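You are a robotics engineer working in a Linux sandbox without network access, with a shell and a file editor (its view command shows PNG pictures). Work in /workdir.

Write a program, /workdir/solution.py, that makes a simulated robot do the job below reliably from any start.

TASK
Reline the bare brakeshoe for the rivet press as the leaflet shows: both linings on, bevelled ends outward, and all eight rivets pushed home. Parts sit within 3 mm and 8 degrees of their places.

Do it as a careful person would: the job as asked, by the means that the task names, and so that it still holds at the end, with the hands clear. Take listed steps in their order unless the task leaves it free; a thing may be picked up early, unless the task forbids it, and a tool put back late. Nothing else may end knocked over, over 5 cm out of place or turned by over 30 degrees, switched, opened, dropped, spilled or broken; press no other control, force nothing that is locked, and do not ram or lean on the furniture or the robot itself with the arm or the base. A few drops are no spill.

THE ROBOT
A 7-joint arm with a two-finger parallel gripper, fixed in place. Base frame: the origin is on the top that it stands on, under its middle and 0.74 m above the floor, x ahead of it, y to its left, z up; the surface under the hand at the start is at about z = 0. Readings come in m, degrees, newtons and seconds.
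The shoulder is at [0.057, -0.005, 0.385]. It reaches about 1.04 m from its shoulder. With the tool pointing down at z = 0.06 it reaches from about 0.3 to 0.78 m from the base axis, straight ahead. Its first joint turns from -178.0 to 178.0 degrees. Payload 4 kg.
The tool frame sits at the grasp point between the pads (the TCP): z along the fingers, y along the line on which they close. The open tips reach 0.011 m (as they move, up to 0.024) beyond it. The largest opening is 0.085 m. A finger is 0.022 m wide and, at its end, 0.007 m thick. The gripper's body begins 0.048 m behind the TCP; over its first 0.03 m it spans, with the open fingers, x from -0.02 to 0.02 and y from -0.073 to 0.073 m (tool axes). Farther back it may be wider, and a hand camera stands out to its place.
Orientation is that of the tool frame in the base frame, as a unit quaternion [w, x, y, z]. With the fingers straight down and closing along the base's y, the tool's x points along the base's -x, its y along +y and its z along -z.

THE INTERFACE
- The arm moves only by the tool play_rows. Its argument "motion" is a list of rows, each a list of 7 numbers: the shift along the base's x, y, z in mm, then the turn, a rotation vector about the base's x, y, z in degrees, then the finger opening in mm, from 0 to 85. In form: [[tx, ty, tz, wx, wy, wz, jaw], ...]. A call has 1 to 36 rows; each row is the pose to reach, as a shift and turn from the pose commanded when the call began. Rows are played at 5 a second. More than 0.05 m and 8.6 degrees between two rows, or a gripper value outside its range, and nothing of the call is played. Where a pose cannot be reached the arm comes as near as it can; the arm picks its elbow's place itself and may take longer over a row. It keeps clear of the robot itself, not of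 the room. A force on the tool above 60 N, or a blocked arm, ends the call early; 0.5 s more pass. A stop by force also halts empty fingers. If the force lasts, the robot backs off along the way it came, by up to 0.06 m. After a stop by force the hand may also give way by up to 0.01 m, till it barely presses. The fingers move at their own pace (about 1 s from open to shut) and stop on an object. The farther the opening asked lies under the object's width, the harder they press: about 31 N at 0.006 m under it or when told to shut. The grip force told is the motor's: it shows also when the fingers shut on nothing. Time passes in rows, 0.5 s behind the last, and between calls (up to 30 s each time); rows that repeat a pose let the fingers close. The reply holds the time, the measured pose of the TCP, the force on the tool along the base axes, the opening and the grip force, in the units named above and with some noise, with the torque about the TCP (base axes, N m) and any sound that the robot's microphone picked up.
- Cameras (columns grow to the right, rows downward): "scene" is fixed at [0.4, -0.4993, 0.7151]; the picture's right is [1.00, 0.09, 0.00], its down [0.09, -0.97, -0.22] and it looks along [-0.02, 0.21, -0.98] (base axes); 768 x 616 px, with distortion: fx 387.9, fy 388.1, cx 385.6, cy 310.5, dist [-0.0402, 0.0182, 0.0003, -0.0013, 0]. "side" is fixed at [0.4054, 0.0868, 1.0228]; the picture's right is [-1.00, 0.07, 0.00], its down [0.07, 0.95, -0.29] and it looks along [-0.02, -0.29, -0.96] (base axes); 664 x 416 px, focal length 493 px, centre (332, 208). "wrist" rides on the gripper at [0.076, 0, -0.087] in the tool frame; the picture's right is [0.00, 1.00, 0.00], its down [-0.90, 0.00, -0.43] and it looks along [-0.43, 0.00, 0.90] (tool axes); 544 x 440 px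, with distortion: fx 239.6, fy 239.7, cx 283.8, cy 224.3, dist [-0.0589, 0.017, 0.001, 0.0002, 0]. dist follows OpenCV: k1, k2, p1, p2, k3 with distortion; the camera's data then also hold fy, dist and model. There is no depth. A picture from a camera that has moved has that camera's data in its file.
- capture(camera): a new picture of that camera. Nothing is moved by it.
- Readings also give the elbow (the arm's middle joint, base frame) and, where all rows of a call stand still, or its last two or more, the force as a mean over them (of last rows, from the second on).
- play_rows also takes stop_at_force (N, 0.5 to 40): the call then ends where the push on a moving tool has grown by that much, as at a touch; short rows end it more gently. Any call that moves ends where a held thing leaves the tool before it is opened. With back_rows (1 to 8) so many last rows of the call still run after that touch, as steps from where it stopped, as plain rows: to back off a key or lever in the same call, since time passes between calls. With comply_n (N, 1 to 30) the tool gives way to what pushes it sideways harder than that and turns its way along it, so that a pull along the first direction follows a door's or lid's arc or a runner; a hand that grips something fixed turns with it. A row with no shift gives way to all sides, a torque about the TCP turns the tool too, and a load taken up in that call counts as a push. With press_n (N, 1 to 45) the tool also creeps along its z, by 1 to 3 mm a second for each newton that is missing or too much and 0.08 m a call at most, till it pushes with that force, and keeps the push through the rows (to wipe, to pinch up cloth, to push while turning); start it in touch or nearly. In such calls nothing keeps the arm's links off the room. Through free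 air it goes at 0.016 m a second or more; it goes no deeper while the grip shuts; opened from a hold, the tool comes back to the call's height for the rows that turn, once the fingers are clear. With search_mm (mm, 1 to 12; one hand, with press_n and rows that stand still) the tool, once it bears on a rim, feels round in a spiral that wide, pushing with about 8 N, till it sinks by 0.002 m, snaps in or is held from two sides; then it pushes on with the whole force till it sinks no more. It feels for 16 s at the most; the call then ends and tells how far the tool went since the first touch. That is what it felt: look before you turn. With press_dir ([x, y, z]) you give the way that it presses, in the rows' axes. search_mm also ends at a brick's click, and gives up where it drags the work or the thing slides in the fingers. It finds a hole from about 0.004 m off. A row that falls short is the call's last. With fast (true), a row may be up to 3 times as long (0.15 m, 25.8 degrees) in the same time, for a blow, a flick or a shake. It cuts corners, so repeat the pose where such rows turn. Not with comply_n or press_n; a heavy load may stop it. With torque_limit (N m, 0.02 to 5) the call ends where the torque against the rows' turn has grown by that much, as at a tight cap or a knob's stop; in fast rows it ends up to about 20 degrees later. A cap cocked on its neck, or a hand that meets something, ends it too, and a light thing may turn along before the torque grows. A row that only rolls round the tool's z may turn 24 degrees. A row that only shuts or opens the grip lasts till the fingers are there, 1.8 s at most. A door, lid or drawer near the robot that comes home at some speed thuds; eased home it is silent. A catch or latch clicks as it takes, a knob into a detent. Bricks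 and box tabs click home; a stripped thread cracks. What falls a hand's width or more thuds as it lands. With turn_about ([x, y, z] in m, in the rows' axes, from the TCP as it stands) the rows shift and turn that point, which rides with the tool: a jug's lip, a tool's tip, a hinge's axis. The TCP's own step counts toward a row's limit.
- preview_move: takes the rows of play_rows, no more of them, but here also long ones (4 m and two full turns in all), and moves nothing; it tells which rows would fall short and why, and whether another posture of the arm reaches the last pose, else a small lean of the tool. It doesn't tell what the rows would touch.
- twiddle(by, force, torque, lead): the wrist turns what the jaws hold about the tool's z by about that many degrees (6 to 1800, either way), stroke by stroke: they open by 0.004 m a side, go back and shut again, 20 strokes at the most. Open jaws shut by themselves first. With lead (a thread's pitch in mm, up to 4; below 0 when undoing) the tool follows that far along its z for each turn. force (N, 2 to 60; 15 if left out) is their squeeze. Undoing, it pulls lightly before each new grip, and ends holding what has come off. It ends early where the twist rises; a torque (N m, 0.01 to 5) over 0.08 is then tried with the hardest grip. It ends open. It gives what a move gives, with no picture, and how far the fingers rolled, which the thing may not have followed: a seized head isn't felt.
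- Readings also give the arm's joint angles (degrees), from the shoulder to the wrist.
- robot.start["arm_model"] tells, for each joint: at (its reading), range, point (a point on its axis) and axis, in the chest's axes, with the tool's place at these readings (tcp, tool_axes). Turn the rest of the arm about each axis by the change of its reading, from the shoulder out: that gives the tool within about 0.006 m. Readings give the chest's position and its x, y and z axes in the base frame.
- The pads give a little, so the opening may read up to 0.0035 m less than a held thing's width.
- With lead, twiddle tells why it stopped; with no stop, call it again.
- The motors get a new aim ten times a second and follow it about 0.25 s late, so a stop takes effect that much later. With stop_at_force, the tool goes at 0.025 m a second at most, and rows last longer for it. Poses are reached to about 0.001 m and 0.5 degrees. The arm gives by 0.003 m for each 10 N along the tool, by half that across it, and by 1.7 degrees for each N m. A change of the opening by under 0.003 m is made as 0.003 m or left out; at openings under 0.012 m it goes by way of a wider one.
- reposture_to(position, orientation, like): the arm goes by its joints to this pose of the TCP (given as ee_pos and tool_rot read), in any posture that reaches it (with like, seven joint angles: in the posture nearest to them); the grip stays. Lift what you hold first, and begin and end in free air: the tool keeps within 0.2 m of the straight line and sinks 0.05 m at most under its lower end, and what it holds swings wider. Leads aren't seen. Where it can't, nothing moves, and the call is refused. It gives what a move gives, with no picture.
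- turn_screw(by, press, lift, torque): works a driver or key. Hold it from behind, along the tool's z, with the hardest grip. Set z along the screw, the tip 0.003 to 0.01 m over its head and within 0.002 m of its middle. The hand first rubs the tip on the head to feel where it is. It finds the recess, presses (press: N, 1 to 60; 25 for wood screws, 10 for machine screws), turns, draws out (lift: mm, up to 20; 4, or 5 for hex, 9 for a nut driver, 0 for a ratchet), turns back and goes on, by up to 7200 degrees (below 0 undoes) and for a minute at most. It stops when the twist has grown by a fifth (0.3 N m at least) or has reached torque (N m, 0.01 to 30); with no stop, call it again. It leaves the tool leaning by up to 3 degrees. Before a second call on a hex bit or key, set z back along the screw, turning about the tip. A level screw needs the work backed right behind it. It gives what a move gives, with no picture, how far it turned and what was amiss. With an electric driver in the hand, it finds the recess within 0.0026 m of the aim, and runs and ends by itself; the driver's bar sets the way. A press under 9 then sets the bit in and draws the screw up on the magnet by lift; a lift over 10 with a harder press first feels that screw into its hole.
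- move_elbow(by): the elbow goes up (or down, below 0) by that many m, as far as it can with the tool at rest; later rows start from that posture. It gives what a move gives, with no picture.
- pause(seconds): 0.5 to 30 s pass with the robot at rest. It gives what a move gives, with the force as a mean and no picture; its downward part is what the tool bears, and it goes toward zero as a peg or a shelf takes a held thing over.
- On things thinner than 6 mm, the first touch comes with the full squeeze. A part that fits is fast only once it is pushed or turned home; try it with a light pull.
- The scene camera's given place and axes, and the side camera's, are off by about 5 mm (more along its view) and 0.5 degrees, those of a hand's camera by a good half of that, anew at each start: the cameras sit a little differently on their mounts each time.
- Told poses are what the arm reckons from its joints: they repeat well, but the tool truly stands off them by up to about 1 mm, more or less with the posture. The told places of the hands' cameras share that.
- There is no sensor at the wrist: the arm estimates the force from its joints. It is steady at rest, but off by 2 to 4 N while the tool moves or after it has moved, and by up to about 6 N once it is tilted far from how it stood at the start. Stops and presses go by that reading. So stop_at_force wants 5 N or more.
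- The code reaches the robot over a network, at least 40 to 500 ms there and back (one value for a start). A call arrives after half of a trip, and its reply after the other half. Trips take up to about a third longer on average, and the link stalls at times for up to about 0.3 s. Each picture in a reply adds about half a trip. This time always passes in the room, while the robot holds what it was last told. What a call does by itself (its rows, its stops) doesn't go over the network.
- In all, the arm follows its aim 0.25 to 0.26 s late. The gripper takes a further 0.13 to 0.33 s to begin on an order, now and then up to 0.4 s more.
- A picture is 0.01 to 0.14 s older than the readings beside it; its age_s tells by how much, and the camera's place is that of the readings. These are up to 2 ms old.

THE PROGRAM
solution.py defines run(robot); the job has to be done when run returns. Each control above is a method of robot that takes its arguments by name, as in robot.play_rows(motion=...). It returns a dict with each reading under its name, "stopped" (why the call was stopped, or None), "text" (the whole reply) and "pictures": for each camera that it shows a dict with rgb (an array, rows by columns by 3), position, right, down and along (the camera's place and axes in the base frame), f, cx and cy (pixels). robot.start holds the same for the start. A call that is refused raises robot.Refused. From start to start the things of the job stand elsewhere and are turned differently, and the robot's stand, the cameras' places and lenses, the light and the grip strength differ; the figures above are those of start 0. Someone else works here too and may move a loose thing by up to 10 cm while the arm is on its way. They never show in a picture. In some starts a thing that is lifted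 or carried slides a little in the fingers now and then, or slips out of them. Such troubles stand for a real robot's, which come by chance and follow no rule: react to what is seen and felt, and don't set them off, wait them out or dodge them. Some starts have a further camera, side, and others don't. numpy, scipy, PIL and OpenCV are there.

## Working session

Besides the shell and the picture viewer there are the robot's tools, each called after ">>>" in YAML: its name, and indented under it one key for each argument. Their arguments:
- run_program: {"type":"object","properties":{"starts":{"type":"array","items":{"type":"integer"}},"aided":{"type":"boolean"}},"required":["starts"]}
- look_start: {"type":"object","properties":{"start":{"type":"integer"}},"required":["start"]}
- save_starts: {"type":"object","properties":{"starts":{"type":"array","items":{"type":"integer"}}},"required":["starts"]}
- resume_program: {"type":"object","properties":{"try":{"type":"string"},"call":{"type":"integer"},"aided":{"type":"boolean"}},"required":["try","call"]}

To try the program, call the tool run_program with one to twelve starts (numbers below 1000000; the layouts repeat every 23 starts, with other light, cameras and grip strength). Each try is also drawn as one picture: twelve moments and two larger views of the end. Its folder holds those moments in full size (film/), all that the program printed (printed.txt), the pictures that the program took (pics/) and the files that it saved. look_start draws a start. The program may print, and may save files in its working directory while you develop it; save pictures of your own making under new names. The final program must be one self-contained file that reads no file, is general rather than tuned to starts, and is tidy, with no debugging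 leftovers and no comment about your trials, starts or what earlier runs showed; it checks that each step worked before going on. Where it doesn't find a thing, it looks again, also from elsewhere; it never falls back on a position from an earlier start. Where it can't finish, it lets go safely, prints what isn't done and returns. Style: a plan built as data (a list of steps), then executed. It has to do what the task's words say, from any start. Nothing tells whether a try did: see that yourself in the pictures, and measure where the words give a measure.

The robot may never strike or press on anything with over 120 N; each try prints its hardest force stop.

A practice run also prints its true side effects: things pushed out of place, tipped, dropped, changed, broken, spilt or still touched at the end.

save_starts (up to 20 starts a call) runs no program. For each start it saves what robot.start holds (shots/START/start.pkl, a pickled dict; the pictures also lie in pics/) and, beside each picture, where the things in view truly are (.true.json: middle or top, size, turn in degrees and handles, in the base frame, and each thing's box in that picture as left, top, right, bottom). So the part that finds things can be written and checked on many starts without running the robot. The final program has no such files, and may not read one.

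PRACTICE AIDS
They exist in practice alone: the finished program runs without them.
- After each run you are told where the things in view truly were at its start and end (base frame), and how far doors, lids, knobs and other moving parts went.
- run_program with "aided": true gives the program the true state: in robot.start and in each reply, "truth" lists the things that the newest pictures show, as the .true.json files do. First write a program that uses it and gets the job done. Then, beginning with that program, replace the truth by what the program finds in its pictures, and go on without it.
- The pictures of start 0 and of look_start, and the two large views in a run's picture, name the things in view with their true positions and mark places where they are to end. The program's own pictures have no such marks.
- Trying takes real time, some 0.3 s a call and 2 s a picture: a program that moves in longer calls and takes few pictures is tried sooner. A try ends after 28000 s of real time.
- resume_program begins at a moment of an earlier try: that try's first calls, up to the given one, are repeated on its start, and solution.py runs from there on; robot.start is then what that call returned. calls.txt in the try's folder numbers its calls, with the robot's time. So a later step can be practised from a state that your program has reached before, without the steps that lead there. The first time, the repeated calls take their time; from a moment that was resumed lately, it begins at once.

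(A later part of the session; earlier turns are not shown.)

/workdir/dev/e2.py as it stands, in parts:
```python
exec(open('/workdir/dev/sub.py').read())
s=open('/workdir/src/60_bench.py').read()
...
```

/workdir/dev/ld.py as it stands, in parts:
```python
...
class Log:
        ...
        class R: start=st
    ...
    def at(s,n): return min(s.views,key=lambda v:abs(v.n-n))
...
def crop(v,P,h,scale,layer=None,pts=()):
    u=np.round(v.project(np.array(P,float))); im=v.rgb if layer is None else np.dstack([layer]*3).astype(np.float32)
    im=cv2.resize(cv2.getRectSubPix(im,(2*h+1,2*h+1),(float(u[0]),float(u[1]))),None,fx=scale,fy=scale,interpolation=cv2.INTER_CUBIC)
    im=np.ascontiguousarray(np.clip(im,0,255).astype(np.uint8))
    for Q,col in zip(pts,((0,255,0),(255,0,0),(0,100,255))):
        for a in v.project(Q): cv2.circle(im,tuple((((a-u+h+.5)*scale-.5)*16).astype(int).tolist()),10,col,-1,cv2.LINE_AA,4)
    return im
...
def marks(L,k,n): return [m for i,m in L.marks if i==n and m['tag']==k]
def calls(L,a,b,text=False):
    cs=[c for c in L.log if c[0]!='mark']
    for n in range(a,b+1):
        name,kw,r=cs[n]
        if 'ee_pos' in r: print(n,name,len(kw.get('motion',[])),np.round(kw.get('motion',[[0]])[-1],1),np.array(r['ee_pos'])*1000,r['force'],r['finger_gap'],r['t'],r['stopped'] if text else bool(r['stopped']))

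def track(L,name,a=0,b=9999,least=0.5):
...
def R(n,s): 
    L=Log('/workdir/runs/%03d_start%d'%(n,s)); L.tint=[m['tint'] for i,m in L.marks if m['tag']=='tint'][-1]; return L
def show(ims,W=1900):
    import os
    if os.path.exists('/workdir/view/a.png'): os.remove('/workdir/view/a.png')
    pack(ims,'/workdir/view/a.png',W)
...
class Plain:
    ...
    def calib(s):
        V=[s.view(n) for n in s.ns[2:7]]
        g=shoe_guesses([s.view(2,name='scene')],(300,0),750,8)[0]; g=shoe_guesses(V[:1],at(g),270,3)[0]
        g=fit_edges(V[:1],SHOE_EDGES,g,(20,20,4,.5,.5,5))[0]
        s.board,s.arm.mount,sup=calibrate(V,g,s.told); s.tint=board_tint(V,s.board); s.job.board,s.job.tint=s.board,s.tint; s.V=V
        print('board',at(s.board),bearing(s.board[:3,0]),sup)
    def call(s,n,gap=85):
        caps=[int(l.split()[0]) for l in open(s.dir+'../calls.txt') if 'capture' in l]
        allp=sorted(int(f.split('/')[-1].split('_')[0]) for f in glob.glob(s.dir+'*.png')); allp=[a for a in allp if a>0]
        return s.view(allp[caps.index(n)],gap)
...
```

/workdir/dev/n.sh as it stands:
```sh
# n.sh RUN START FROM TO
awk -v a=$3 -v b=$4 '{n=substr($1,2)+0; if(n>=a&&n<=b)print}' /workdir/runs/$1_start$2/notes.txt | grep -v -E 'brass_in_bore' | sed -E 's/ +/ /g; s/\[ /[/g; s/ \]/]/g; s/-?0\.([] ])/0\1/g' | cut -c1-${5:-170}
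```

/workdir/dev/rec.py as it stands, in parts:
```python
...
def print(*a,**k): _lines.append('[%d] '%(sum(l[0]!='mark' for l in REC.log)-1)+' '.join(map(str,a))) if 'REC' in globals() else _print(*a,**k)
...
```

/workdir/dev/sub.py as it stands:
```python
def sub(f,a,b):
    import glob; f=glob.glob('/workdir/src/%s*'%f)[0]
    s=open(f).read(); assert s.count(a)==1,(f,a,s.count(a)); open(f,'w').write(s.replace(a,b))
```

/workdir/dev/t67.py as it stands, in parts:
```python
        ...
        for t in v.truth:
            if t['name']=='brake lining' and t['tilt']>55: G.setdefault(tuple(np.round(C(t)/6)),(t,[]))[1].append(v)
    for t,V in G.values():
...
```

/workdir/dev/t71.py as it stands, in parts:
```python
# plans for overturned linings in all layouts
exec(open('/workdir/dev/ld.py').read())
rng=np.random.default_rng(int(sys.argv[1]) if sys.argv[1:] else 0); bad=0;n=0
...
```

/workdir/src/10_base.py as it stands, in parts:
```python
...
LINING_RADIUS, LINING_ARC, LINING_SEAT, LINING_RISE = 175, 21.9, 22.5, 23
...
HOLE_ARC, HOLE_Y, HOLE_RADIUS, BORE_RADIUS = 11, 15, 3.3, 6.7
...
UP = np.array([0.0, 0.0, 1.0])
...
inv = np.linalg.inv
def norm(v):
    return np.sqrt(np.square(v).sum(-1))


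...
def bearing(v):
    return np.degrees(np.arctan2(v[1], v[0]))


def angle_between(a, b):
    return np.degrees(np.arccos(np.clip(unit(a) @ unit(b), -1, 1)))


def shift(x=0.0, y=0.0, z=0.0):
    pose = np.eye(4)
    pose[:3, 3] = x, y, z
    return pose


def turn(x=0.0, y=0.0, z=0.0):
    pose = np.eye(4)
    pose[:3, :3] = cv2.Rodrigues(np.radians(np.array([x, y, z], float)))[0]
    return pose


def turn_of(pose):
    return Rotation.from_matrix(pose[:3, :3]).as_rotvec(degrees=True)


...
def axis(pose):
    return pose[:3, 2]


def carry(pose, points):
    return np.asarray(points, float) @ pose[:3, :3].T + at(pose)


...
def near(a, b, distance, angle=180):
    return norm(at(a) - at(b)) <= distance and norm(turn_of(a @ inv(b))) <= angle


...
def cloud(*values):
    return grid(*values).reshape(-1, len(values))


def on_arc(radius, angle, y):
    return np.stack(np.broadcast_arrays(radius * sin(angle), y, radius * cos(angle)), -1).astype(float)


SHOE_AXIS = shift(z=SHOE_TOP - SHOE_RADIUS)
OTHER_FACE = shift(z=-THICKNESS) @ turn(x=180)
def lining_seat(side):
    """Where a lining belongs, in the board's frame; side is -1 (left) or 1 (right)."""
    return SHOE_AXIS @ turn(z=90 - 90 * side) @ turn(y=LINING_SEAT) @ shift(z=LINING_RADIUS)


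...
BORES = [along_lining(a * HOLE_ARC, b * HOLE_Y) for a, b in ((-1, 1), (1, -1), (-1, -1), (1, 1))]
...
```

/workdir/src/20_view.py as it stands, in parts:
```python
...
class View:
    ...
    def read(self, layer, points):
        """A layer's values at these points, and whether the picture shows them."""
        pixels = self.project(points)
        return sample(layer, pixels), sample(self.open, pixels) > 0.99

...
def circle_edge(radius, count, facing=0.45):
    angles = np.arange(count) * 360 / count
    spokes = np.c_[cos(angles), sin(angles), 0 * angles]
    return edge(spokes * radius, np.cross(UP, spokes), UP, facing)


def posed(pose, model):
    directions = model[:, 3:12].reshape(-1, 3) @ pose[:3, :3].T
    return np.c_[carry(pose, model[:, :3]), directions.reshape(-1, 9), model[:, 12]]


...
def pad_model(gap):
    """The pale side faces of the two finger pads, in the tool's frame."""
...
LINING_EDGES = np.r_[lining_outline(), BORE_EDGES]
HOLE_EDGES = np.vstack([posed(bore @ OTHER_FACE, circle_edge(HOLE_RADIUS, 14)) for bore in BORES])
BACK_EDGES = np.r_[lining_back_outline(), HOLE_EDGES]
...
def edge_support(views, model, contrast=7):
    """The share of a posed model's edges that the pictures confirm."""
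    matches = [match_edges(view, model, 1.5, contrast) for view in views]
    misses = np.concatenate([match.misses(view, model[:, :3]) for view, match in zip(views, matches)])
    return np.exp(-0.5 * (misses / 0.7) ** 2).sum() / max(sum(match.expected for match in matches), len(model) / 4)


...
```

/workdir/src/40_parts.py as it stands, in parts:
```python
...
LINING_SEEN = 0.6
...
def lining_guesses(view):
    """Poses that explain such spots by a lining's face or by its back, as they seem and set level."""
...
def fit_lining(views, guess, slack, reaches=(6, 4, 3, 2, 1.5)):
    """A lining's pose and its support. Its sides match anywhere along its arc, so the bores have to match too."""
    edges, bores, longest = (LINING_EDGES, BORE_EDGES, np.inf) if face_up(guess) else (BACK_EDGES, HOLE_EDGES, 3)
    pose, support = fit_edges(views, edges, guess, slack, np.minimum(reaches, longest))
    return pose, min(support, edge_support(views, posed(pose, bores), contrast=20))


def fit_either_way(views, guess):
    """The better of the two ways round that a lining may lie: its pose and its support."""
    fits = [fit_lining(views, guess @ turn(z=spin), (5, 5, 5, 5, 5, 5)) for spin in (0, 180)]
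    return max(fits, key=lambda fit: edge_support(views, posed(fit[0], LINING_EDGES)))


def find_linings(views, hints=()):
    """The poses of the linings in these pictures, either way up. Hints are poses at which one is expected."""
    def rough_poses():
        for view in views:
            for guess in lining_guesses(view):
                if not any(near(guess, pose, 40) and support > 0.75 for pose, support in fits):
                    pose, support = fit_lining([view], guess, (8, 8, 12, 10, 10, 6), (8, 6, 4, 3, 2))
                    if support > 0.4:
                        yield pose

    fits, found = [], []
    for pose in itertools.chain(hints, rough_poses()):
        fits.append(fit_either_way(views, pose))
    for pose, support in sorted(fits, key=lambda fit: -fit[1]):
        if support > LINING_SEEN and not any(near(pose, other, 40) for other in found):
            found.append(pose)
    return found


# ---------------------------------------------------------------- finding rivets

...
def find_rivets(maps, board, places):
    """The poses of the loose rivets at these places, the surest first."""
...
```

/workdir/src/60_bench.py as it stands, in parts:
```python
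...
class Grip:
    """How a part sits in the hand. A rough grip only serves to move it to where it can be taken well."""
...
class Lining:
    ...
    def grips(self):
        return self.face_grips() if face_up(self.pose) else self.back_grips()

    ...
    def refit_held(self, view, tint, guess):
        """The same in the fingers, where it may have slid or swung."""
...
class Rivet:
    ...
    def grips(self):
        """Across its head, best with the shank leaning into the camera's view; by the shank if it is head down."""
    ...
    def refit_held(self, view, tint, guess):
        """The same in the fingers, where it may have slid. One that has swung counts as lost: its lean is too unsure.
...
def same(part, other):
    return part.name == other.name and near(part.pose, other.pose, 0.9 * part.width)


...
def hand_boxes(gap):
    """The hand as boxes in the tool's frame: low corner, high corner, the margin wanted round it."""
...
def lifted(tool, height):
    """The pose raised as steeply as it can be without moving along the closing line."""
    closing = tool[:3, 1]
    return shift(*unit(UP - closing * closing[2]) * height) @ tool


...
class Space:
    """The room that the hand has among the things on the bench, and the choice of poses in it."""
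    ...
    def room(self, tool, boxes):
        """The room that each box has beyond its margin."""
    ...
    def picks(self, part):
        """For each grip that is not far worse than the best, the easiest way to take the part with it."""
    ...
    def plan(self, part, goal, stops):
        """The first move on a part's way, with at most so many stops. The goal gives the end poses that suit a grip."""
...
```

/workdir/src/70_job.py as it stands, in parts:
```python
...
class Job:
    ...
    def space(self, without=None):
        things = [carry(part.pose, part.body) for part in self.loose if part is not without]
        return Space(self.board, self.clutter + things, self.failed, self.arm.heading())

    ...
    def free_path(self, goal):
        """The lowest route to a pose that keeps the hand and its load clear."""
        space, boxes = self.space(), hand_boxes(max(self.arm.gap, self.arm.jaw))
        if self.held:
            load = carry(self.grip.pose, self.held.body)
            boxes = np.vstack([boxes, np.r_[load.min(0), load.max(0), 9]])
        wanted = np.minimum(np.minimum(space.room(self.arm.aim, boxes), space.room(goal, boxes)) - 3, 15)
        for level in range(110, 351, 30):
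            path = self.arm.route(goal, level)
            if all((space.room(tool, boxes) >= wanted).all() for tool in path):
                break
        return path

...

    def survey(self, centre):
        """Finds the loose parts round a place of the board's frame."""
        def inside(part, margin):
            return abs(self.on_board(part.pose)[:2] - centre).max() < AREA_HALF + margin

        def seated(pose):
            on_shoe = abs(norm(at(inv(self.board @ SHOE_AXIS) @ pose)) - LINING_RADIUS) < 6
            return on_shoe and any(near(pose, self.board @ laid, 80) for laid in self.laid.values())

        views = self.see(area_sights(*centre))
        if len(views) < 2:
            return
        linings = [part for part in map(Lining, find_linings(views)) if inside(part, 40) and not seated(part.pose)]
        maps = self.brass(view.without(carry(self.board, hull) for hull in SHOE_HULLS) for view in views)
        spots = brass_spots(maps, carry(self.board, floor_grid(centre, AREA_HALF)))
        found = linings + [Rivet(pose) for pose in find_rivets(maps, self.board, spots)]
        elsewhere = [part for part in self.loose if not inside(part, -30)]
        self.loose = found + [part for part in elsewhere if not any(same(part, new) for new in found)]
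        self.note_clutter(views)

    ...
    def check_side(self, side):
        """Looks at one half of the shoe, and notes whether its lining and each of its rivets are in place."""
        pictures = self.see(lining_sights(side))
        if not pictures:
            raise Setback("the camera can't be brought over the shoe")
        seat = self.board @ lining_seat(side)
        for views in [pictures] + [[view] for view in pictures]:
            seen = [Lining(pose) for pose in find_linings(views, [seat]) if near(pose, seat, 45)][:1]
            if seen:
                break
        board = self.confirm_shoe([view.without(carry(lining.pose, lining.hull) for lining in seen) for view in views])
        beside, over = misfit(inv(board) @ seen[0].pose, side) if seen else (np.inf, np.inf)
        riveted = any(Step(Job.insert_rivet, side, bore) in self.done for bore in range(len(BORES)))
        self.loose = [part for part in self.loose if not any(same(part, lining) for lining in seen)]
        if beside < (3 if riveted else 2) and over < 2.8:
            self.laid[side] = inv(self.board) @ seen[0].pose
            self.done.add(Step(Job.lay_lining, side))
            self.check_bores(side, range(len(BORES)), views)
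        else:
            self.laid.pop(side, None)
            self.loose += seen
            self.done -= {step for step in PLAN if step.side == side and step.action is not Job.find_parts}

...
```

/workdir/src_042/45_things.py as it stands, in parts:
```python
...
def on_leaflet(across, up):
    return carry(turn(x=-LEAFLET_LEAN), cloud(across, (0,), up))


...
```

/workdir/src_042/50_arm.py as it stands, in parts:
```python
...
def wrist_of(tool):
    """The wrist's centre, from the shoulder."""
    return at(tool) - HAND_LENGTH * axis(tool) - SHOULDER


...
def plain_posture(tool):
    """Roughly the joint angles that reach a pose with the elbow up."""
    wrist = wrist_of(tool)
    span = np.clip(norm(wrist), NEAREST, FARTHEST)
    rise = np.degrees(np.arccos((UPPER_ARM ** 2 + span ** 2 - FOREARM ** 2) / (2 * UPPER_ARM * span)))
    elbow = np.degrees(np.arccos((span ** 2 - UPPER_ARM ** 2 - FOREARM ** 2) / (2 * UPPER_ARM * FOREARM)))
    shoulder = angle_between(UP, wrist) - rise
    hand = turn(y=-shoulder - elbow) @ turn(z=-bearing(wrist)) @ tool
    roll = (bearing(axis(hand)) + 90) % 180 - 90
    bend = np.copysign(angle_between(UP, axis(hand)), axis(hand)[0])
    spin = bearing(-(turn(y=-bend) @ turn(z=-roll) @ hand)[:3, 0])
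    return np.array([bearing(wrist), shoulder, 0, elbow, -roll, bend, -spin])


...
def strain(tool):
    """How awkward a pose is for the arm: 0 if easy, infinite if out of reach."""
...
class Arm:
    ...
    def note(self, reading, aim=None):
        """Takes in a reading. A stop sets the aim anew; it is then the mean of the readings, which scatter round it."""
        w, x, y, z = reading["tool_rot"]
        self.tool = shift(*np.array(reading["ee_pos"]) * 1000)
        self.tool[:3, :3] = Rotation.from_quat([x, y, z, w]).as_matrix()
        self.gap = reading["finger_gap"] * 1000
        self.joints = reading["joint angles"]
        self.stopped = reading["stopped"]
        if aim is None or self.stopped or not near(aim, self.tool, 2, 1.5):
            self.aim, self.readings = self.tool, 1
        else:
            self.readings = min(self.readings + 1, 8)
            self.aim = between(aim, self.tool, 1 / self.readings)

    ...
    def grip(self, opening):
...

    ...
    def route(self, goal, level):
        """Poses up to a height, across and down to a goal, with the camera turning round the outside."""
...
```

```bash
cd /workdir && cat > /tmp/a.py <<'E'
exec(open('/workdir/dev/ld.py').read())
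L=R(47,6008); track(L,'brake lining',150,300,2)
ims=[]
for n in (106,241):
    v=L.at(n); m=marks(L,'lin',n)[-1]; p=m['pose']; print(edge_support([v],posed(p,BACK_EDGES)),edge_support([v],posed(p,HOLE_EDGES),20)); ims.append(crop(v,at(p),130,2.5,pts=[carry(p,BACK_EDGES[:,:3])]))
show(ims)
L=R(47,6014); calls(L,70,80); print([ (i,c[2].get('joint angles')) for i,c in enumerate([c for c in L.log if c[0]!='mark']) if 70<i<78])
L=R(47,6003); calls(L,192,199,True)
E
OMP_NUM_THREADS=1 python /tmp/a.py | cut -c1-260; sh dev/n.sh 047 6014 60 80 260
```

```text
164 play_rows brake lining [265. -34.  50.] 0 -90.0
166 play_rows brake lining [ 70. 124.  51.] 0 -90.0
168 play_rows brake lining [ 70. 125.  32.] 0 -90.0
169 play_rows brake lining [ 71. 125.  23.] 0 -90.0
194 play_rows brake lining [ 72.  83. 109.] 105 123.0
195 play_rows brake lining [71. 84. 74.] 105 123.0
196 play_rows brake lining [113. 110.  23.] 180 123.0
218 play_rows brake lining [113. 110.  51.] 180 123.0
220 play_rows brake lining [  0. 112.  57.] 180 -90.0
245 play_rows brake lining [  0. 112.  50.] 180 -91.0
276 play_rows brake lining [-62. -16.  82.] 23 77.0
276 play_rows brake lining [ 62.  10. 115.] 21 -106.0
277 play_rows brake lining [68.  0. 95.] 21 -90.0
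279 play_rows brake lining [66.  0. 89.] 22 -90.0
280 play_rows brake lining [-63. -18.  82.] 23 80.0
280 play_rows brake lining [62.  0. 81.] 23 -90.0
0.8137304137129838 0.7267938249300002
0.8152649504942181 0.6535575112336647
71 play_rows 12 [-11.2 -32.2   1.6  20.3 -10.2 -61.9  85. ] [508.2 -39.4 150.1] [-1.4, 0.0, 1.1] 0.0853 106.7 False
74 play_rows 24 [-38.2 -14.8 -13.  -50.5 -25.6 154.7  85. ] [470.3 -54.2 137.2] [-0.5, 0.8, 0.3] 0.0853 112.5 False
75 play_rows 8 [-10.4  -4.   -3.6 -17.8  -9.5  40.2  85. ] [463.1 -56.2 134.7] [0.2, 0.9, 0.5] 0.0853 115.3 False
76 pause 0 [0] [463.2 -56.3 134.8] [-0.3, 1.1, 0.4] 0.0853 116.5 False
77 play_rows 4 [-9.3  3.2 26.2 -0.   0.   0.  85. ] [461.5 -54.3 142.8] [-0.9, 0.1, -0.5] 0.0853 117.5 False
78 pause 0 [0] [461.4 -54.5 142.6] [-1.1, 0.2, -0.5] 0.0853 118.7 False
79 move_elbow 0 [0] [461.4 -54.5 142.7] [-1.1, 0.0, -0.3] 0.0853 119.7 False
80 play_rows 7 [-30.3 -83.5 105.4 -16.3   3.8  -3.2  85. ] [455.6 -74.6 169.7] [-1.1, 1.6, -0.3] 0.0853 120.9 False
[(71, [12.2, 38.8, 34.9, 118.8, -67.1, 34.8, -48.9]), (72, None), (73, None), (74, [-6.0, 36.4, 18.2, 133.4, -106.5, 27.7, 164.9]), (75, [28.4, 93.4, 104.0, 136.9, -104.3, 117.4, 175.6]), (76, [28.3, 93.3, 103.8, 136.9, -104.3, 117.4, 175.7]), (77, [28.7, 92.2
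192 play_rows 11 [-281.3   20.9 -104.2   12.    21.9  -26.6   67. ] [ 116.4 -230.4   76.2] [-1.8, -0.7, 0.5] 0.0673 353.6 None
194 play_rows 2 [ 0.2 -0.2 -9.6 -0.3 -0.5  0.1 67. ] [ 117.1 -231.3   66.3] [-1.8, 0.4, 1.3] 0.0673 355.4 None
195 play_rows 9 [  0.    0.1 -18.    0.   -0.    0.   67. ] [ 117.4 -231.1   48.2] [-1.3, 0.1, 0.8] 0.0673 358.0 None
196 play_rows 3 [ 0.  0.  0. -0. -0. -0. 44.] [ 117.5 -231.2   48.3] [-1.3, 0.0, 1.5] 0.056 360.0 None
197 play_rows 13 [ 0. -0. 28.  0. -0.  0. 44.] [ 117.5 -230.9   68.5] [0.2, 0.1, -0.7] 0.0444 362.3 stopped in row 9: the held thing left the tool; the commanded pose is now the measured one
198 play_rows 3 [ 0.  0.  0. -0. -0.  0. 67.] [ 117.3 -230.9   68.4] [0.4, 0.1, -0.7] 0.0673 364.4 None
199 play_rows 4 [ 0.  0. 28. -0. -0. -0. 67.] [ 116.8 -231.1   96.9] [-0.1, 0.8, -0.6] 0.0673 365.9 None
[61] lower>touch True left 7.8
[75] !! play_rows 115.3 None ['out of reach, approached as far as the arm can: row 5 (row 5: joint 6, 7 at its end (1 is at the shoulder); short by 0.002 m and 5.0 degrees)']
[76] lay lining left: the arm fell short
[77] !! play_rows 117.5 None ['out of reach, approached as far as the arm can: row 2 (row 2: joint 6, 7 at its end (1 is at the shoulder); short by 0.01 m and 0.0 degrees)']
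[79] travel>raise_elbow [29. 92. 105. 137. -103. 117. 176.] [29. 92. 105. 137. -103. 117. 176.]
[80] !! play_rows 120.9 None ['out of reach, approached as far as the arm can: row 3 (row 3: joint 6, 7 at its end (1 is at the shoulder); short by 0.035 m and 4.0 degrees)']
```

View /workdir/view/a.png

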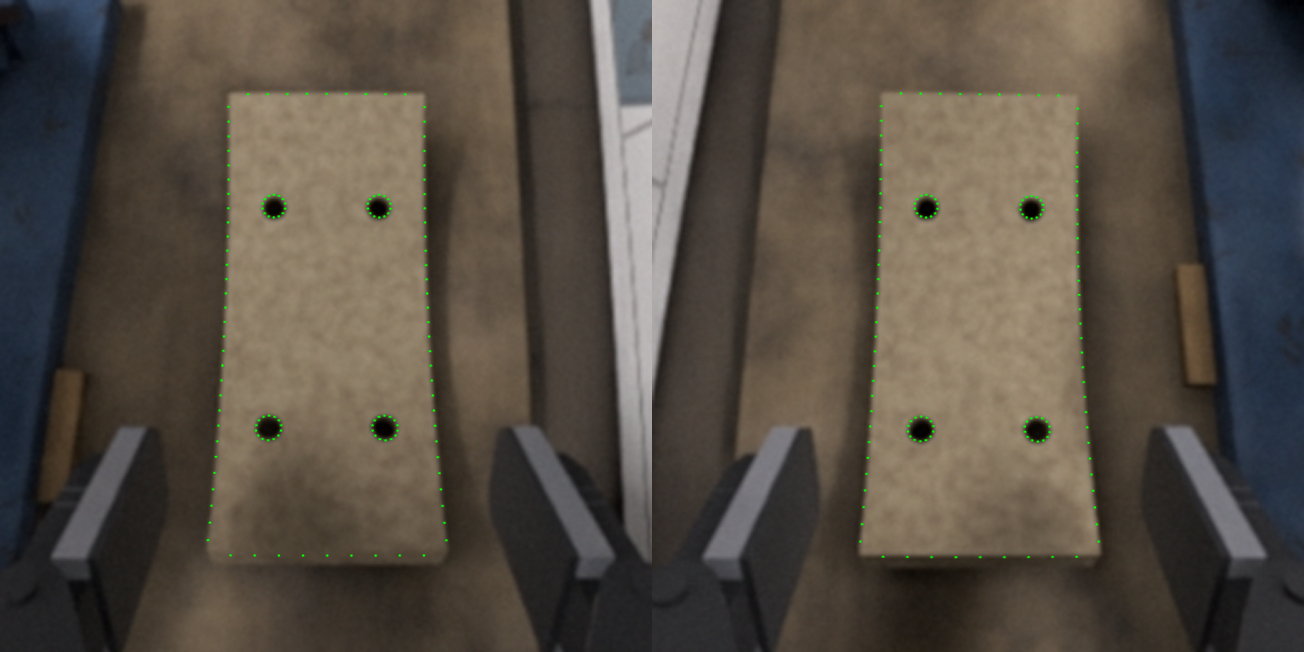

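```bash
cd /workdir && cat > /tmp/a.py <<'E'
exec(open('/workdir/dev/ld.py').read())
L=R(47,6008)
for n in (106,214,241):
    v=L.at(n); p=marks(L,'lin',n)[-1]['pose']; print([(r,round(float(edge_support([v],posed(p,np.vstack([posed(b@OTHER_FACE,circle_edge(r,14)) for b in BORES])),20)),2)) for r in (2.8,3,3.1,3.2,3.3,3.5)])
cs=[c for c in L.log if c[0]!='mark']; calls(L,271,278)
def tool(r):
    w,x,y,z=r['tool_rot']; T=shift(*np.array(r['ee_pos'])*1000); T[:3,:3]=Rotation.from_quat([x,y,z,w]).as_matrix(); return T
T0=tool([c[2] for c in cs[:276] if 'ee_pos' in c[2]][-1]); v=L.at(278); G=inv(v.tool)@marks(L,'lin',278)[-1]['pose']
inner=carry(shift(z=-175),on_arc(165,*cloud(np.linspace(-22,22,23),np.linspace(-28,28,9)).T))
for row in cs[276][1]['motion']:
    T=shift(*(at(T0)+row[:3]))@turn(*row[3:6])@shift(*-at(T0))@T0; P=carry(inv(L.board@SHOE_AXIS)@T@G,inner); ok=abs(P[:,1])<28
    print(at(inv(L.board)@T@G).round(),round(angle_between(axis(T@G),UP)),round(bearing((inv(L.board)@T@G)[:3,0])),ok.any() and (norm(P[ok][:,::2])-175).min().round(1))
E
OMP_NUM_THREADS=1 python /tmp/a.py | cut -c1-200
```

```text
[(2.8, 0.77), (3, 0.83), (3.1, 0.82), (3.2, 0.78), (3.3, 0.73), (3.5, 0.57)]
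[(2.8, 0.69), (3, 0.85), (3.1, 0.88), (3.2, 0.87), (3.3, 0.83), (3.5, 0.66)]
[(2.8, 0.71), (3, 0.74), (3.1, 0.73), (3.2, 0.7), (3.3, 0.65), (3.5, 0.54)]
271 play_rows 2 [ 0.2 -0.2 -9.4 -0.4  0.   0.1 67. ] [377.  377.   67.4] [1.4, 0.4, 3.3] 0.0672 481.5 False
272 play_rows 9 [ -0.   -0.1 -18.1  -0.   -0.    0.   67. ] [377.3 376.8  49.1] [0.6, 2.1, 2.7] 0.0672 483.9 False
273 play_rows 3 [ 0.  0.  0.  0.  0.  0. 44.] [377.4 376.8  49.4] [0.5, 0.6, 2.0] 0.056 485.5 False
274 play_rows 13 [ 0.1  0.  28.   0.   0.   0.  44. ] [377.6 377.   76.7] [0.7, 0.4, -1.6] 0.056 488.7 False
276 play_rows 25 [-103.2  -67.4   63.    -0.1  -31.8  161.9   44. ] [274.1 309.3 139.8] [2.2, 0.9, 0.2] 0.056 494.4 False
277 play_rows 4 [ -9.4  -6.1 -19.9  -0.1  -2.7  14.7  44. ] [265.  303.1 120.1] [1.3, -0.7, -1.1] 0.056 495.9 False
[  2. 113.  94.] 1 180 False
[  2. 113. 125.] 1 180 False
[  5. 108. 125.] 2 -173 False
[  9. 104. 125.] 3 -165 False
[ 11. 100. 125.] 5 -158 False
[ 14.  95. 125.] 6 -151 False
[ 17.  91. 125.] 7 -143 False
[ 20.  86. 125.] 9 -136 -8.2
[ 23.  82. 125.] 10 -129 -9.8
[ 26.  77. 125.] 11 -122 -10.8
[ 29.  73. 125.] 12 -114 -10.9
[ 32.  68. 125.] 13 -107 -10.4
[ 34.  63. 126.] 15 -100 -9.8
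[ 37.  59. 126.] 16 -92 -9.1
[ 40.  54. 126.] 16 -85 -8.5
[ 43.  49. 126.] 17 -77 -7.9
[ 45.  45. 126.] 18 -70 -7.3
[ 48.  40. 126.] 19 -62 -6.1
[ 51.  35. 126.] 19 -55 -4.2
[ 54.  30. 126.] 20 -47 -0.6
[ 57.  25. 126.] 20 -39 2.6
[ 60.  20. 126.] 21 -32 6.1
[ 63.  15. 126.] 21 -24 9.7
[ 66.  10. 126.] 21 -16 13.5
[ 66.  10. 126.] 21 -16 13.5
```

```bash
cd /workdir && cat > /tmp/ed.py <<'E'
exec(open('/workdir/dev/sub.py').read())
sub(70,'''            load = carry(self.grip.pose, self.held.body)
''','''            load = carry(self.grip.pose, self.held.hull)
''')
sub(70,'''        wanted = np.minimum(np.minimum(space.room(self.arm.aim, boxes), space.room(goal, boxes)) - 3, 15)
        for level in range(110, 351, 30):
            path = self.arm.route(goal, level)
            if all((space.room(tool, boxes) >= wanted).all() for tool in path):
''','''        wanted = np.clip(np.minimum(space.room(self.arm.aim, boxes), space.room(goal, boxes)) - 3, 0, 15)
        for level in range(110, 351, 15):
            path = self.arm.route(goal, level)
            if all((space.room(tool, boxes) >= wanted).all() for tool in path if at(tool)[2] > level - 1):
''')
sub(20,'posed(bore @ OTHER_FACE, circle_edge(HOLE_RADIUS, 14))','posed(bore @ OTHER_FACE, circle_edge(HOLE_RADIUS - 0.25, 14))')
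E
python /tmp/ed.py; for r in 042_start154 042_start156 038_start133; do cat runs/$r/printed.txt | cut -c1-90; echo; done; cat dev/t62.py
```

```text
lay lining left: stopped in row 11: the held thing left the tool; the commanded pose is no
lay lining left: the lining can't be placed as it is held
lay lining left: the lining can't be placed as it is held
lay lining left: stopped in row 7: the held thing left the tool; the commanded pose is now
lay lining right: the lining did not come up
The shoe is relined.

lay lining left: the lining is not where it was
lay lining left: stopped in row 21: the held thing left the tool; the commanded pose is no
lay lining right: the lining can't be placed as it is held
The shoe is relined.

lay lining left: the lining is not where it was
lay lining right: the lining can't be placed as it is held
lay lining right: stopped in row 10: the held thing left the tool; the commanded pose is n
insert rivet 3 right: the rivet did not come up
The shoe is relined.

exec(open('/workdir/dev/ld.py').read())
P=Plain(int(sys.argv[1]),int(sys.argv[2])); P.calib()
caps=[l.split() for l in open(P.dir+'../calls.txt') if 'capture' in l]
for c in caps:
    if int(sys.argv[3])<=float(c[1])<=int(sys.argv[4]):
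        v=P.call(int(c[0])); t=inv(P.board)@v.tool; cam=inv(P.board)@v.camera
        hit=at(cam)+axis(cam)*(20-at(cam)[2])/axis(cam)[2]
        print(c[0],c[1],v.n,at(t).round(0),hit[:2].round(0),end=' | ')
```

```bash
cd /workdir && cat > /tmp/a.py <<'E'
exec(open('/workdir/dev/ld.py').read())
ims=[]
for run,st in ((42,154),(42,156),(38,133)):
    P=Plain(run,st); P.calib(); B=P.board
    caps=[l.split() for l in open(P.dir+'../calls.txt') if 'capture' in l]
    for c in caps[12:]:
        v=P.call(int(c[0]),56); t=inv(B)@v.tool
        if abs(t[1,3])<3 and abs(t[0,3])<120 and t[2,3]<150 and edge_support([v],posed(v.tool,pad_model(56)))>0.5:
            side=int(np.sign(t[0,3])); g=B@lining_seat(side)@shift(z=16); p,ok=Lining(g).refit_held(v,P.tint,g); d=inv(g)@p
            G=Grip(inv(v.tool)@p,56,0); T=G.tool(B@lining_seat(side)); sp=Space(B,[],[],0)
            print(st,c[0],at(t).round(),at(d).round(1),turn_of(d).round(1),ok,'strain',strain(T),strain(lifted(T,28)),'span %.0f'%norm(wrist_of(T)),'room %.1f'%sp.room(T,hand_boxes(67)).min())
E
OMP_NUM_THREADS=1 python /tmp/a.py | cut -c1-200
```

```text
board [214.54 429.17   0.07] -89.79483010007084 0.9200930954228084
board [385.48  11.36  -0.14] -134.91465772073445 0.9326625386996904
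board [385.05  10.83  -0.09] -135.19669555233497 0.9436728395061729
```

```bash
cd /workdir && sed -i 's/ and edge_support(\[v\],posed(v.tool,pad_model(56)))>0.5:/ and v.rgb[int(v.project(carry(v.tool,(0,0,16)))[1]),280].sum()>0:/; s/            print(st/            if ok and abs(at(inv(v.tool)@p)[2]-16)<14: print(st/' /tmp/a.py; sed -i 's/abs(t\[1,3\])<3/abs(t[1,3])<14/' /tmp/a.py; OMP_NUM_THREADS=1 timeout 570 python /tmp/a.py | cut -c1-200
```

```text
board [214.54 429.17   0.07] -89.79483010007084 0.9200930954228084
154 131 [-78.   1. 120.] [-0.8  0.3  2.4] [ 0.4 -7.8  0.2] True strain 0.0 0.0 span 675 room 10.5
154 133 [-79.   1. 116.] [-1.  -0.3 -1.6] [  0.5 -11.2  -0.1] True strain inf inf span 724 room 10.5
154 192 [-76.   1. 122.] [-0.9  0.3  0.7] [-0.1 -9.2 -0.1] True strain 0.0 0.0 span 504 room 10.5
154 194 [-78.   1. 122.] [-1.3  0.   1. ] [ 0.4 -9.2  0.1] True strain 0.0 0.0 span 550 room 10.5
154 197 [-82.   1. 122.] [ 0.1 -0.3  2.8] [ 0.2 -7.7 -0.1] True strain 0.0 0.0 span 587 room 10.5
154 294 [-106.    1.  106.] [-0.3 -0.4 -0.2] [ 0.6 -0.3 -0. ] True strain 0.0 0.0 span 627 room 10.6
154 445 [ 77.  -1. 121.] [-1.1 -0.1 -4.4] [-0.8  0.2  0.3] True strain 1.9030002865881277 1.7612574212654701 span 337 room 10.3
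board [385.48  11.36  -0.14] -134.91465772073445 0.9326625386996904
156 117 [-79.  -1. 119.] [-1.1  0.2 -0.5] [ 0.1 -0.2 -0.1] True strain 0.0 0.0 span 535 room 10.8
156 262 [ 61.  -0. 125.] [-2.3  0.2  3. ] [ -0.1 -13.1   0.1] True strain inf inf span 227 room 10.8
156 321 [ 62.   1. 126.] [-0.4  0.2 -0.4] [ 0.1 -0.8 -0.2] True strain 1.0978735184779884 0.5561325804632562 span 271 room 10.7
board [385.05  10.83  -0.09] -135.19669555233497 0.9436728395061729
133 79 [-94.  -1. 113.] [-1.5  0.3 -2.6] [-0.3 -6.3 -0. ] True strain 0.0 0.0 span 620 room 10.9
133 280 [ 62.  -1. 125.] [-2.  -0.1  2.3] [ -0.2 -13.7  -0.1] True strain inf inf span 225 room 11.0
```

```bash
cd /workdir && cat > /tmp/a.py <<'E'
exec(open('/workdir/dev/ld.py').read())
ims=[]
P=Plain(42,154); caps=[int(l.split()[0]) for l in open(P.dir+'../calls.txt') if 'capture' in l]; print([c for c in caps if 50<c<200])
for n in (131,[c for c in caps if c>140][1],192): ims.append(P.call(n).rgb)
P=Plain(42,156); caps=[int(l.split()[0]) for l in open(P.dir+'../calls.txt') if 'capture' in l]
for n in (caps[caps.index(262)-1],262): ims.append(P.call(n).rgb)
ims.append(Plain(38,133).call(280).rgb)
show(ims,1700)
E
OMP_NUM_THREADS=1 python /tmp/a.py; sed -n '252,264p' runs/042_start156/calls.txt | tr '\n' '|'; sed -n '270,282p' runs/038_start133/calls.txt | tr '\n' '|'
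```

```text
[60, 63, 66, 70, 74, 77, 80, 83, 86, 94, 102, 109, 112, 115, 119, 123, 131, 133, 143, 146, 149, 153, 156, 159, 162, 166, 169, 172, 175, 178, 181, 185, 192, 194, 197]
252 488.0 s preview_move|253 488.4 s preview_move|254 492.1 s play_rows|255 492.4 s capture|256 494.1 s play_rows|257 496.8 s play_rows|258 498.9 s play_rows|259 502.4 s play_rows|260 502.8 s preview_move|261 507.1 s play_rows|262 507.4 s capture|263 509.3 s play_rows|264 509.8 s preview_move|270 558.3 s move_elbow|271 558.7 s preview_move|272 563.2 s play_rows|273 563.6 s capture|274 565.1 s play_rows|275 568.0 s play_rows|276 570.1 s play_rows|277 573.6 s play_rows|278 574.0 s preview_move|279 578.4 s play_rows|280 579.0 s capture|281 581.0 s play_rows|282 581.4 s preview_move|
```

View /workdir/view/a.png

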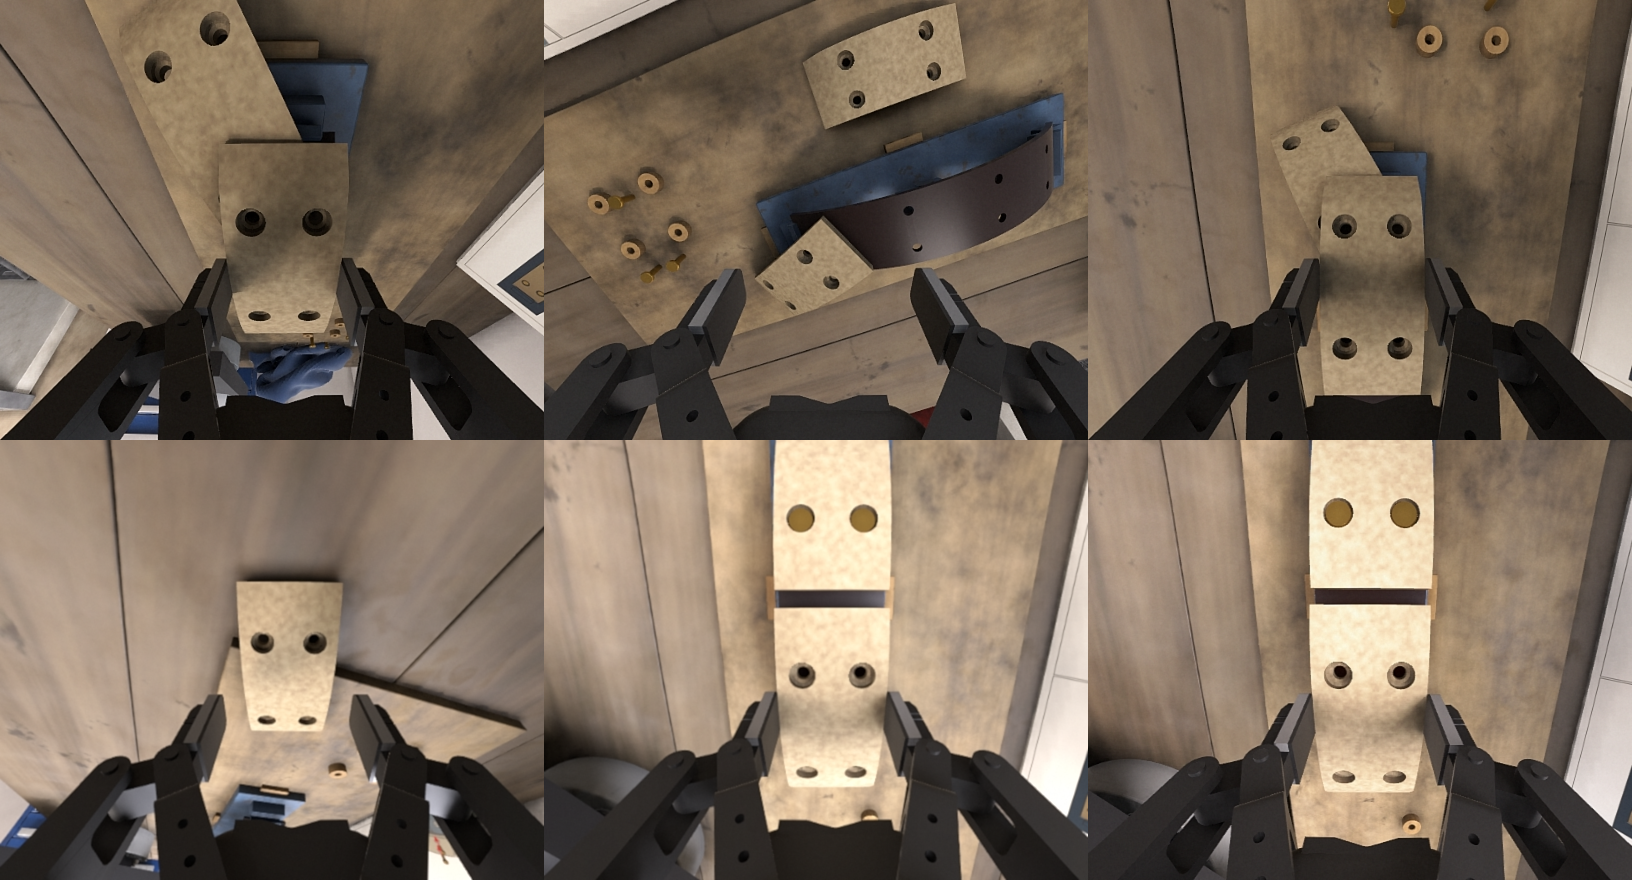

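```bash
cd /workdir && cat > /tmp/a.py <<'E'
exec(open('/workdir/dev/ld.py').read())
P=Plain(42,154); P.calib(); B=P.board
for ns in ((60,63,66,70),(83,86),(143,146,149,153),(156,159,162,166),(178,181)):
    V=[P.call(n) for n in ns]; F=find_linings(V)
    print(ns,[(at(inv(B)@p).round(),round(angle_between(axis(p),UP)),round(fit_lining(V,p,(1,)*6,(1.5,))[1],2)) for p in F])
    for p in F:
        if at(inv(B)@p)[0]<-80: Q=p
print((inv(B)@Q).round(2))
leaf=carry(B@shift(0,218,0),on_leaflet(np.arange(-210,211,10),np.arange(0,305,10))); sp=Space(B,[leaf],[],bearing(at(B))); part=Lining(Q)
print(len(sp.picks(part)), sp.plan(part,lambda g:[] if g.rough else [B@lining_seat(-1)],3))
for g in list(part.grips())[::7]:
    t=g.tool(Q); print(round(angle_between(axis(t),-UP)),round(strain(t),1),sp.room(t,hand_boxes(67)).round(),end=' | ')
E
OMP_NUM_THREADS=1 python /tmp/a.py | sed 's/np.float64//g; s/array//g' | cut -c1-900 | head -30
```

```text
board [214.54 429.17   0.07] -89.79483010007084 0.9200930954228084
(60, 63, 66, 70) []
(83, 86) [(([-137.,  -33.,   65.]), 33, (0.96)), (([264., -35.,  34.]), 0, (0.91))]
(143, 146, 149, 153) [(([  0., 113.,  34.]), 0, (0.93)), (([-137.,  -28.,   66.]), 30, (0.87))]
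(156, 159, 162, 166) [(([  0., 112.,  34.]), 0, (0.85))]
(178, 181) [(([ -0., 113.,  34.]), 1, (0.96)), (([-137.,  -28.,   66.]), 29, (0.95))]
[[  -0.77    0.42   -0.49 -136.8 ]
 [  -0.45   -0.89   -0.06  -28.23]
 [  -0.46    0.17    0.87   65.55]
 [   0.      0.      0.      1.  ]]
82 Move(cost=(1.9344464836016928), part=<__main__.Lining object at 0x7f06761a67b0>, grip=Grip(pose=([[ 0.98,  0.  ,  0.21, -2.16],
       [ 0.  , -1.  ,  0.  ,  0.  ],
       [ 0.21,  0.  , -0.98, 14.08],
       [ 0.  ,  0.  ,  0.  ,  1.  ]]), width=56, drawback=(0.8), rough=False, on_floor=False, play=11), tool=([[ -0.46,   0.89,  -0.03, 185.25],
       [  0.85,   0.42,  -0.32, 572.17],
       [ -0.27,  -0.17,  -0.95,  78.39],
       [  0.  ,   0.  ,   0.  ,   1.  ]]), stop=None)
64 inf [44. 45. 40. 30. 42. 32. 40. 34. 20. 44. 33.] | 13 0.0 [27. 45. 40. 30. 42. 42. 40. 19. 35. 27. 35.] | 58 inf [46. 45. 40. 30. 42. 42. 40. 34. 20. 44. 34.] | 10 0.0 [30. 45. 40. 30. 42. 42. 40. 19. 35. 28. 36.] | 53 inf [46. 45. 40. 30. 42. 42. 40. 33. 21. 43. 35.] | 10 0.0 [33. 45. 40. 30. 42. 42. 40. 19. 34. 29. 36.] | 47 inf [46. 45. 40. 30. 42. 42. 40. 32. 21. 41. 35.] | 14 0.0 [36. 45. 40. 30. 42. 42. 40. 19. 33. 30. 36.] | 41 inf [46. 45. 40. 30. 42. 42. 40. 32. 21. 40. 34.] | 19 0.0 [38. 45. 40. 30. 42. 42. 40. 18. 33. 30. 37.] | 35 inf [45. 45. 40. 30. 42. 42. 40. 32. 19. 38. 33.] | 24 1.2 [40. 45. 40. 30. 42. 42. 40. 18. 32. 30. 37.] | 29 inf [41. 45. 40. 30. 42. 42. 40. 32. 17. 37. 31.] | 29 inf [41. 45. 40. 30. 42. 42. 40. 17. 32. 31. 37.] | 24 2.5 [40. 45. 40. 30. 42. 42. 40. 32. 18. 37. 30.] | 35 inf [45. 45. 40. 30. 42. 42. 40. 19. 32. 33. 38.] | 19 1.2 [38. 45. 40. 
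```

```bash
cd /workdir && cat > /tmp/ed.py <<'E'
exec(open('/workdir/dev/sub.py').read())
s=open('/workdir/src/40_parts.py').read()
a=s.index('def find_linings'); b=s.index('# ---------------------------------------------------------------- finding rivets')
s=s[:a]+'''def find_linings(views, hints=(), lone_support=np.inf):
    """The poses of the linings in these pictures, either way up.

    Hints are poses at which one is expected. With more than the lone support, one picture is enough.
    """
    fits, lone, found = [fit_either_way(views, pose) for pose in hints], [], []
    for view in views:
        for guess in lining_guesses(view):
            if not any(near(guess, pose, 40) and support > 0.75 for pose, support in fits):
                pose, support = fit_lining([view], guess, (8, 8, 12, 10, 10, 6), (8, 6, 4, 3, 2))
                if support > 0.4:
                    fits.append(fit_either_way(views, pose))
                    lone.append(fit_either_way([view], pose))
    for group, least in ((fits, LINING_SEEN), (lone, lone_support)):
        for pose, support in sorted(group, key=lambda fit: -fit[1]):
            if support > least and not any(near(pose, other, 40) for other in found):
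                found.append(pose)
    return found


'''+s[b:]
open('/workdir/src/40_parts.py','w').write(s)
sub(70,'''    def survey(self, centre):
''','''    def seated(self, lining):
        on_shoe = abs(norm(at(inv(self.board @ SHOE_AXIS) @ lining.pose)) - LINING_RADIUS) < 6
        return on_shoe and any(near(lining.pose, self.board @ laid, 80) for laid in self.laid.values())

    def forget(self, parts):
        self.loose = [known for known in self.loose if not any(same(known, part) for part in parts)]

    def note_loose(self, parts):
        self.forget(parts)
        self.loose = parts + self.loose

    def survey(self, centre):
''')
sub(70,'''        def seated(pose):
            on_shoe = abs(norm(at(inv(self.board @ SHOE_AXIS) @ pose)) - LINING_RADIUS) < 6
            return on_shoe and any(near(pose, self.board @ laid, 80) for laid in self.laid.values())

''','')
sub(70,'''        linings = [part for part in map(Lining, find_linings(views)) if inside(part, 40) and not seated(part.pose)]
''','''        linings = [part for part in map(Lining, find_linings(views, lone_support=0.75))
                   if inside(part, 40) and not self.seated(part)]
''')
sub(70,'''        found = linings + [Rivet(pose) for pose in find_rivets(maps, self.board, spots)]
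        elsewhere = [part for part in self.loose if not inside(part, -30)]
        self.loose = found + [part for part in elsewhere if not any(same(part, new) for new in found)]
''','''        self.loose = [part for part in self.loose if not inside(part, -30)]
        self.note_loose(linings + [Rivet(pose) for pose in find_rivets(maps, self.board, spots)])
''')
sub(70,'''            seen = [Lining(pose) for pose in find_linings(views, [seat]) if near(pose, seat, 45)][:1]
''','''            nearby = [Lining(pose) for pose in find_linings(views, [seat]) if near(pose, seat, 160)]
            self.note_loose([lining for lining in nearby if not self.seated(lining)])
            seen = [lining for lining in nearby if near(lining.pose, seat, 45)][:1]
''')
sub(70,'''        self.loose = [part for part in self.loose if not any(same(part, lining) for lining in seen)]
        if beside < (3 if riveted else 2) and over < 2.8:
''','''        if beside < (3 if riveted else 2) and over < 2.8:
            self.forget(seen)
''')
sub(70,'''            self.loose += seen
''','''            self.note_loose(seen)
''')
E
python /tmp/ed.py; cat dev/t61.py | head -30; cat dev/t51.py | head -30; ls -d runs/0[2-4]*_* | sed 's/_start.*//' | uniq -c | tr '\n' ' '; for r in $(ls -d runs/0*_* | sed 's/_start.*//' | uniq); do echo -n "$r:$(ls $r*/log.pkl 2>/dev/null | wc -l) "; done
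```

```text
exec(open('/workdir/dev/ld.py').read())
import re
for d in sorted(glob.glob('runs/%s_*'%sys.argv[1])):
    N=open(d+'/notes.txt').read().split('\n')
    if not any('DROPPED' in l for l in N): continue
    log=pickle.load(open(d+'/log.pkl','rb')); cs=[c for c in log if c[0]!='mark']; B=inv([c[1]['board'] for c in log if c[0]=='mark' and c[1]['tag']=='cal'][0]); print(d[5:],end=': ')
    for l in N:
        if 'DROPPED' in l:
            n=int(re.match(r'\[(\d+)\]',l).group(1)); tr=lambda a,b:[t for c in cs[a:b] for t in c[2].get('truth') or [] if 'brake lining' in t['name'] and c[0]=='capture']
            new=[t for t in tr(n+1,n+22) if all(norm(C(t)-C(o))>1.2 for o in tr(0,n))]
            print([(*carry(B,C(t)).round().astype(int).tolist(),t['tilt']) for t in new][-1:],end=' ')
        elif l[:1]=='[' and '>' not in l[:40] and '== STEP' not in l and '!!' not in l and 'test drop' not in l: print('\n     ',l[:90],end=' ')
    print()
# survey regression: t51.py [variant.py]
exec(open('/workdir/dev/ld.py').read())
GLOB='*'; GAIN=None
for f in sys.argv[1:]: exec(open(f).read() if f.endswith('.py') else f)
from multiprocessing import Pool
def fat(v): v.rgb=v.rgb.astype(np.float32); v.open=v.open.astype(np.float32); return v
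mid=lambda f:carry(f,(0,0,-10))
def one(f):
    k=pickle.load(open(f,'rb')); B=k['board']; t0=time.process_time()
    if GAIN is not None:
        y,r,g=k['tint']; was=np.exp([g+r,g,g-y])-8; y,r,g=GAIN; gain=(np.exp([g+r,g,g-y])-8)/was; k['tint']=np.array(GAIN,np.float32)
        for v in k['V']: v.rgb=np.where(v.rgb>252,255,np.minimum(v.rgb*gain,255))
    maps=[Brass(fat(v).without(carry(B,h) for h in SHOE_HULLS),k['tint']) for v in k['V']]
    F=find_rivets(maps,B,brass_spots(maps,carry(B,floor_grid(k['centre'],AREA_HALF)))); dt=time.process_time()-t0; rows=[]; false=[]
    for t in k['all']:
        q=carry(inv(B),C(t))
        if q[2]>50 or abs(q[:2]-k['centre']).max()>160 or any(0<norm(C(t)-C(o))<14 for o in k['all']): continue
        g=min(F,key=lambda f:norm(mid(f)-C(t)),default=None); ok=g is not None and norm(mid(g)-C(t))<12
        rows.append((k['name'],q,t['tilt'],ok,norm(mid(g)-C(t)) if ok else 99,angle_between(axis(g),UP)-t['tilt'] if ok else 0,rivet_score([b.patch(g) for b in maps],g)[1] if ok else 0))
    for g in F:
        if all(norm(mid(g)-C(t))>12 for t in k['all']): false.append((k['name'],carry(inv(B),mid(g)).round(),round(rivet_score([b.patch(g) for b in maps],g)[1],2)))
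    return rows,false,dt
if __name__=='__main__':
    with Pool(2) as P: res=P.map(one,sorted(glob.glob('/tmp/sv/%s.pkl'%GLOB)),1)
    rows=[x for r in res for x in r[0]]
    for nm,sel in (('standing',lambda t:t<20),('other',lambda t:t>=20)):
        S=[r for r in rows if sel(r[2])]; ok=[r for r in S if r[3]]
        print(nm,len(S),'missed',len(S)-len(ok),'err',np.percentile([r[4] for r in ok],(50,90,99)),'tilt',np.percentile([abs(r[5]) for r in ok],(50,90,99)),'sup',np.percentile([r[6] for r in ok],(1,10,50)))
    print('missed',*[(r[0],r[1].round().astype(int).tolist(),r[2]) for r in rows if not r[3]][:14])
    print('off',*[(r[0],r[1].round().astype(int).tolist(),r[2],round(float(r[4]),1),round(r[5])) for r in rows if r[3] and (r[4]>4 or abs(r[5])>9)][:14])
      1 runs/020       1 runs/021       1 runs/022       1 runs/023      12 runs/024      12 runs/025      12 runs/026       6 runs/033       6 runs/034       8 runs/035       8 runs/036      12 runs/037      12 runs/038      12 runs/041      12 runs/042       1 runs/044       1 runs/045       1 runs/046       4 runs/047 runs/003:0 runs/004:0 runs/005:0 runs/006:2 runs/007:8 runs/008:2 runs/009:1 runs/010:1 runs/011:4 runs/012:4 runs/013:4 runs/014:8 runs/015:0 runs/016:0 runs/017:0 runs/018:0 runs/019:0 runs/020:0 runs/021:0 runs/022:0 runs/023:0 runs/024:12 runs/025:12 runs/026:0 runs/033:6 runs/034:6 runs/035:8 runs/036:8 runs/037:0 runs/038:0 runs/041:0 runs/042:0 runs/044:1 runs/045:1 runs/046:1 runs/047:4 
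```

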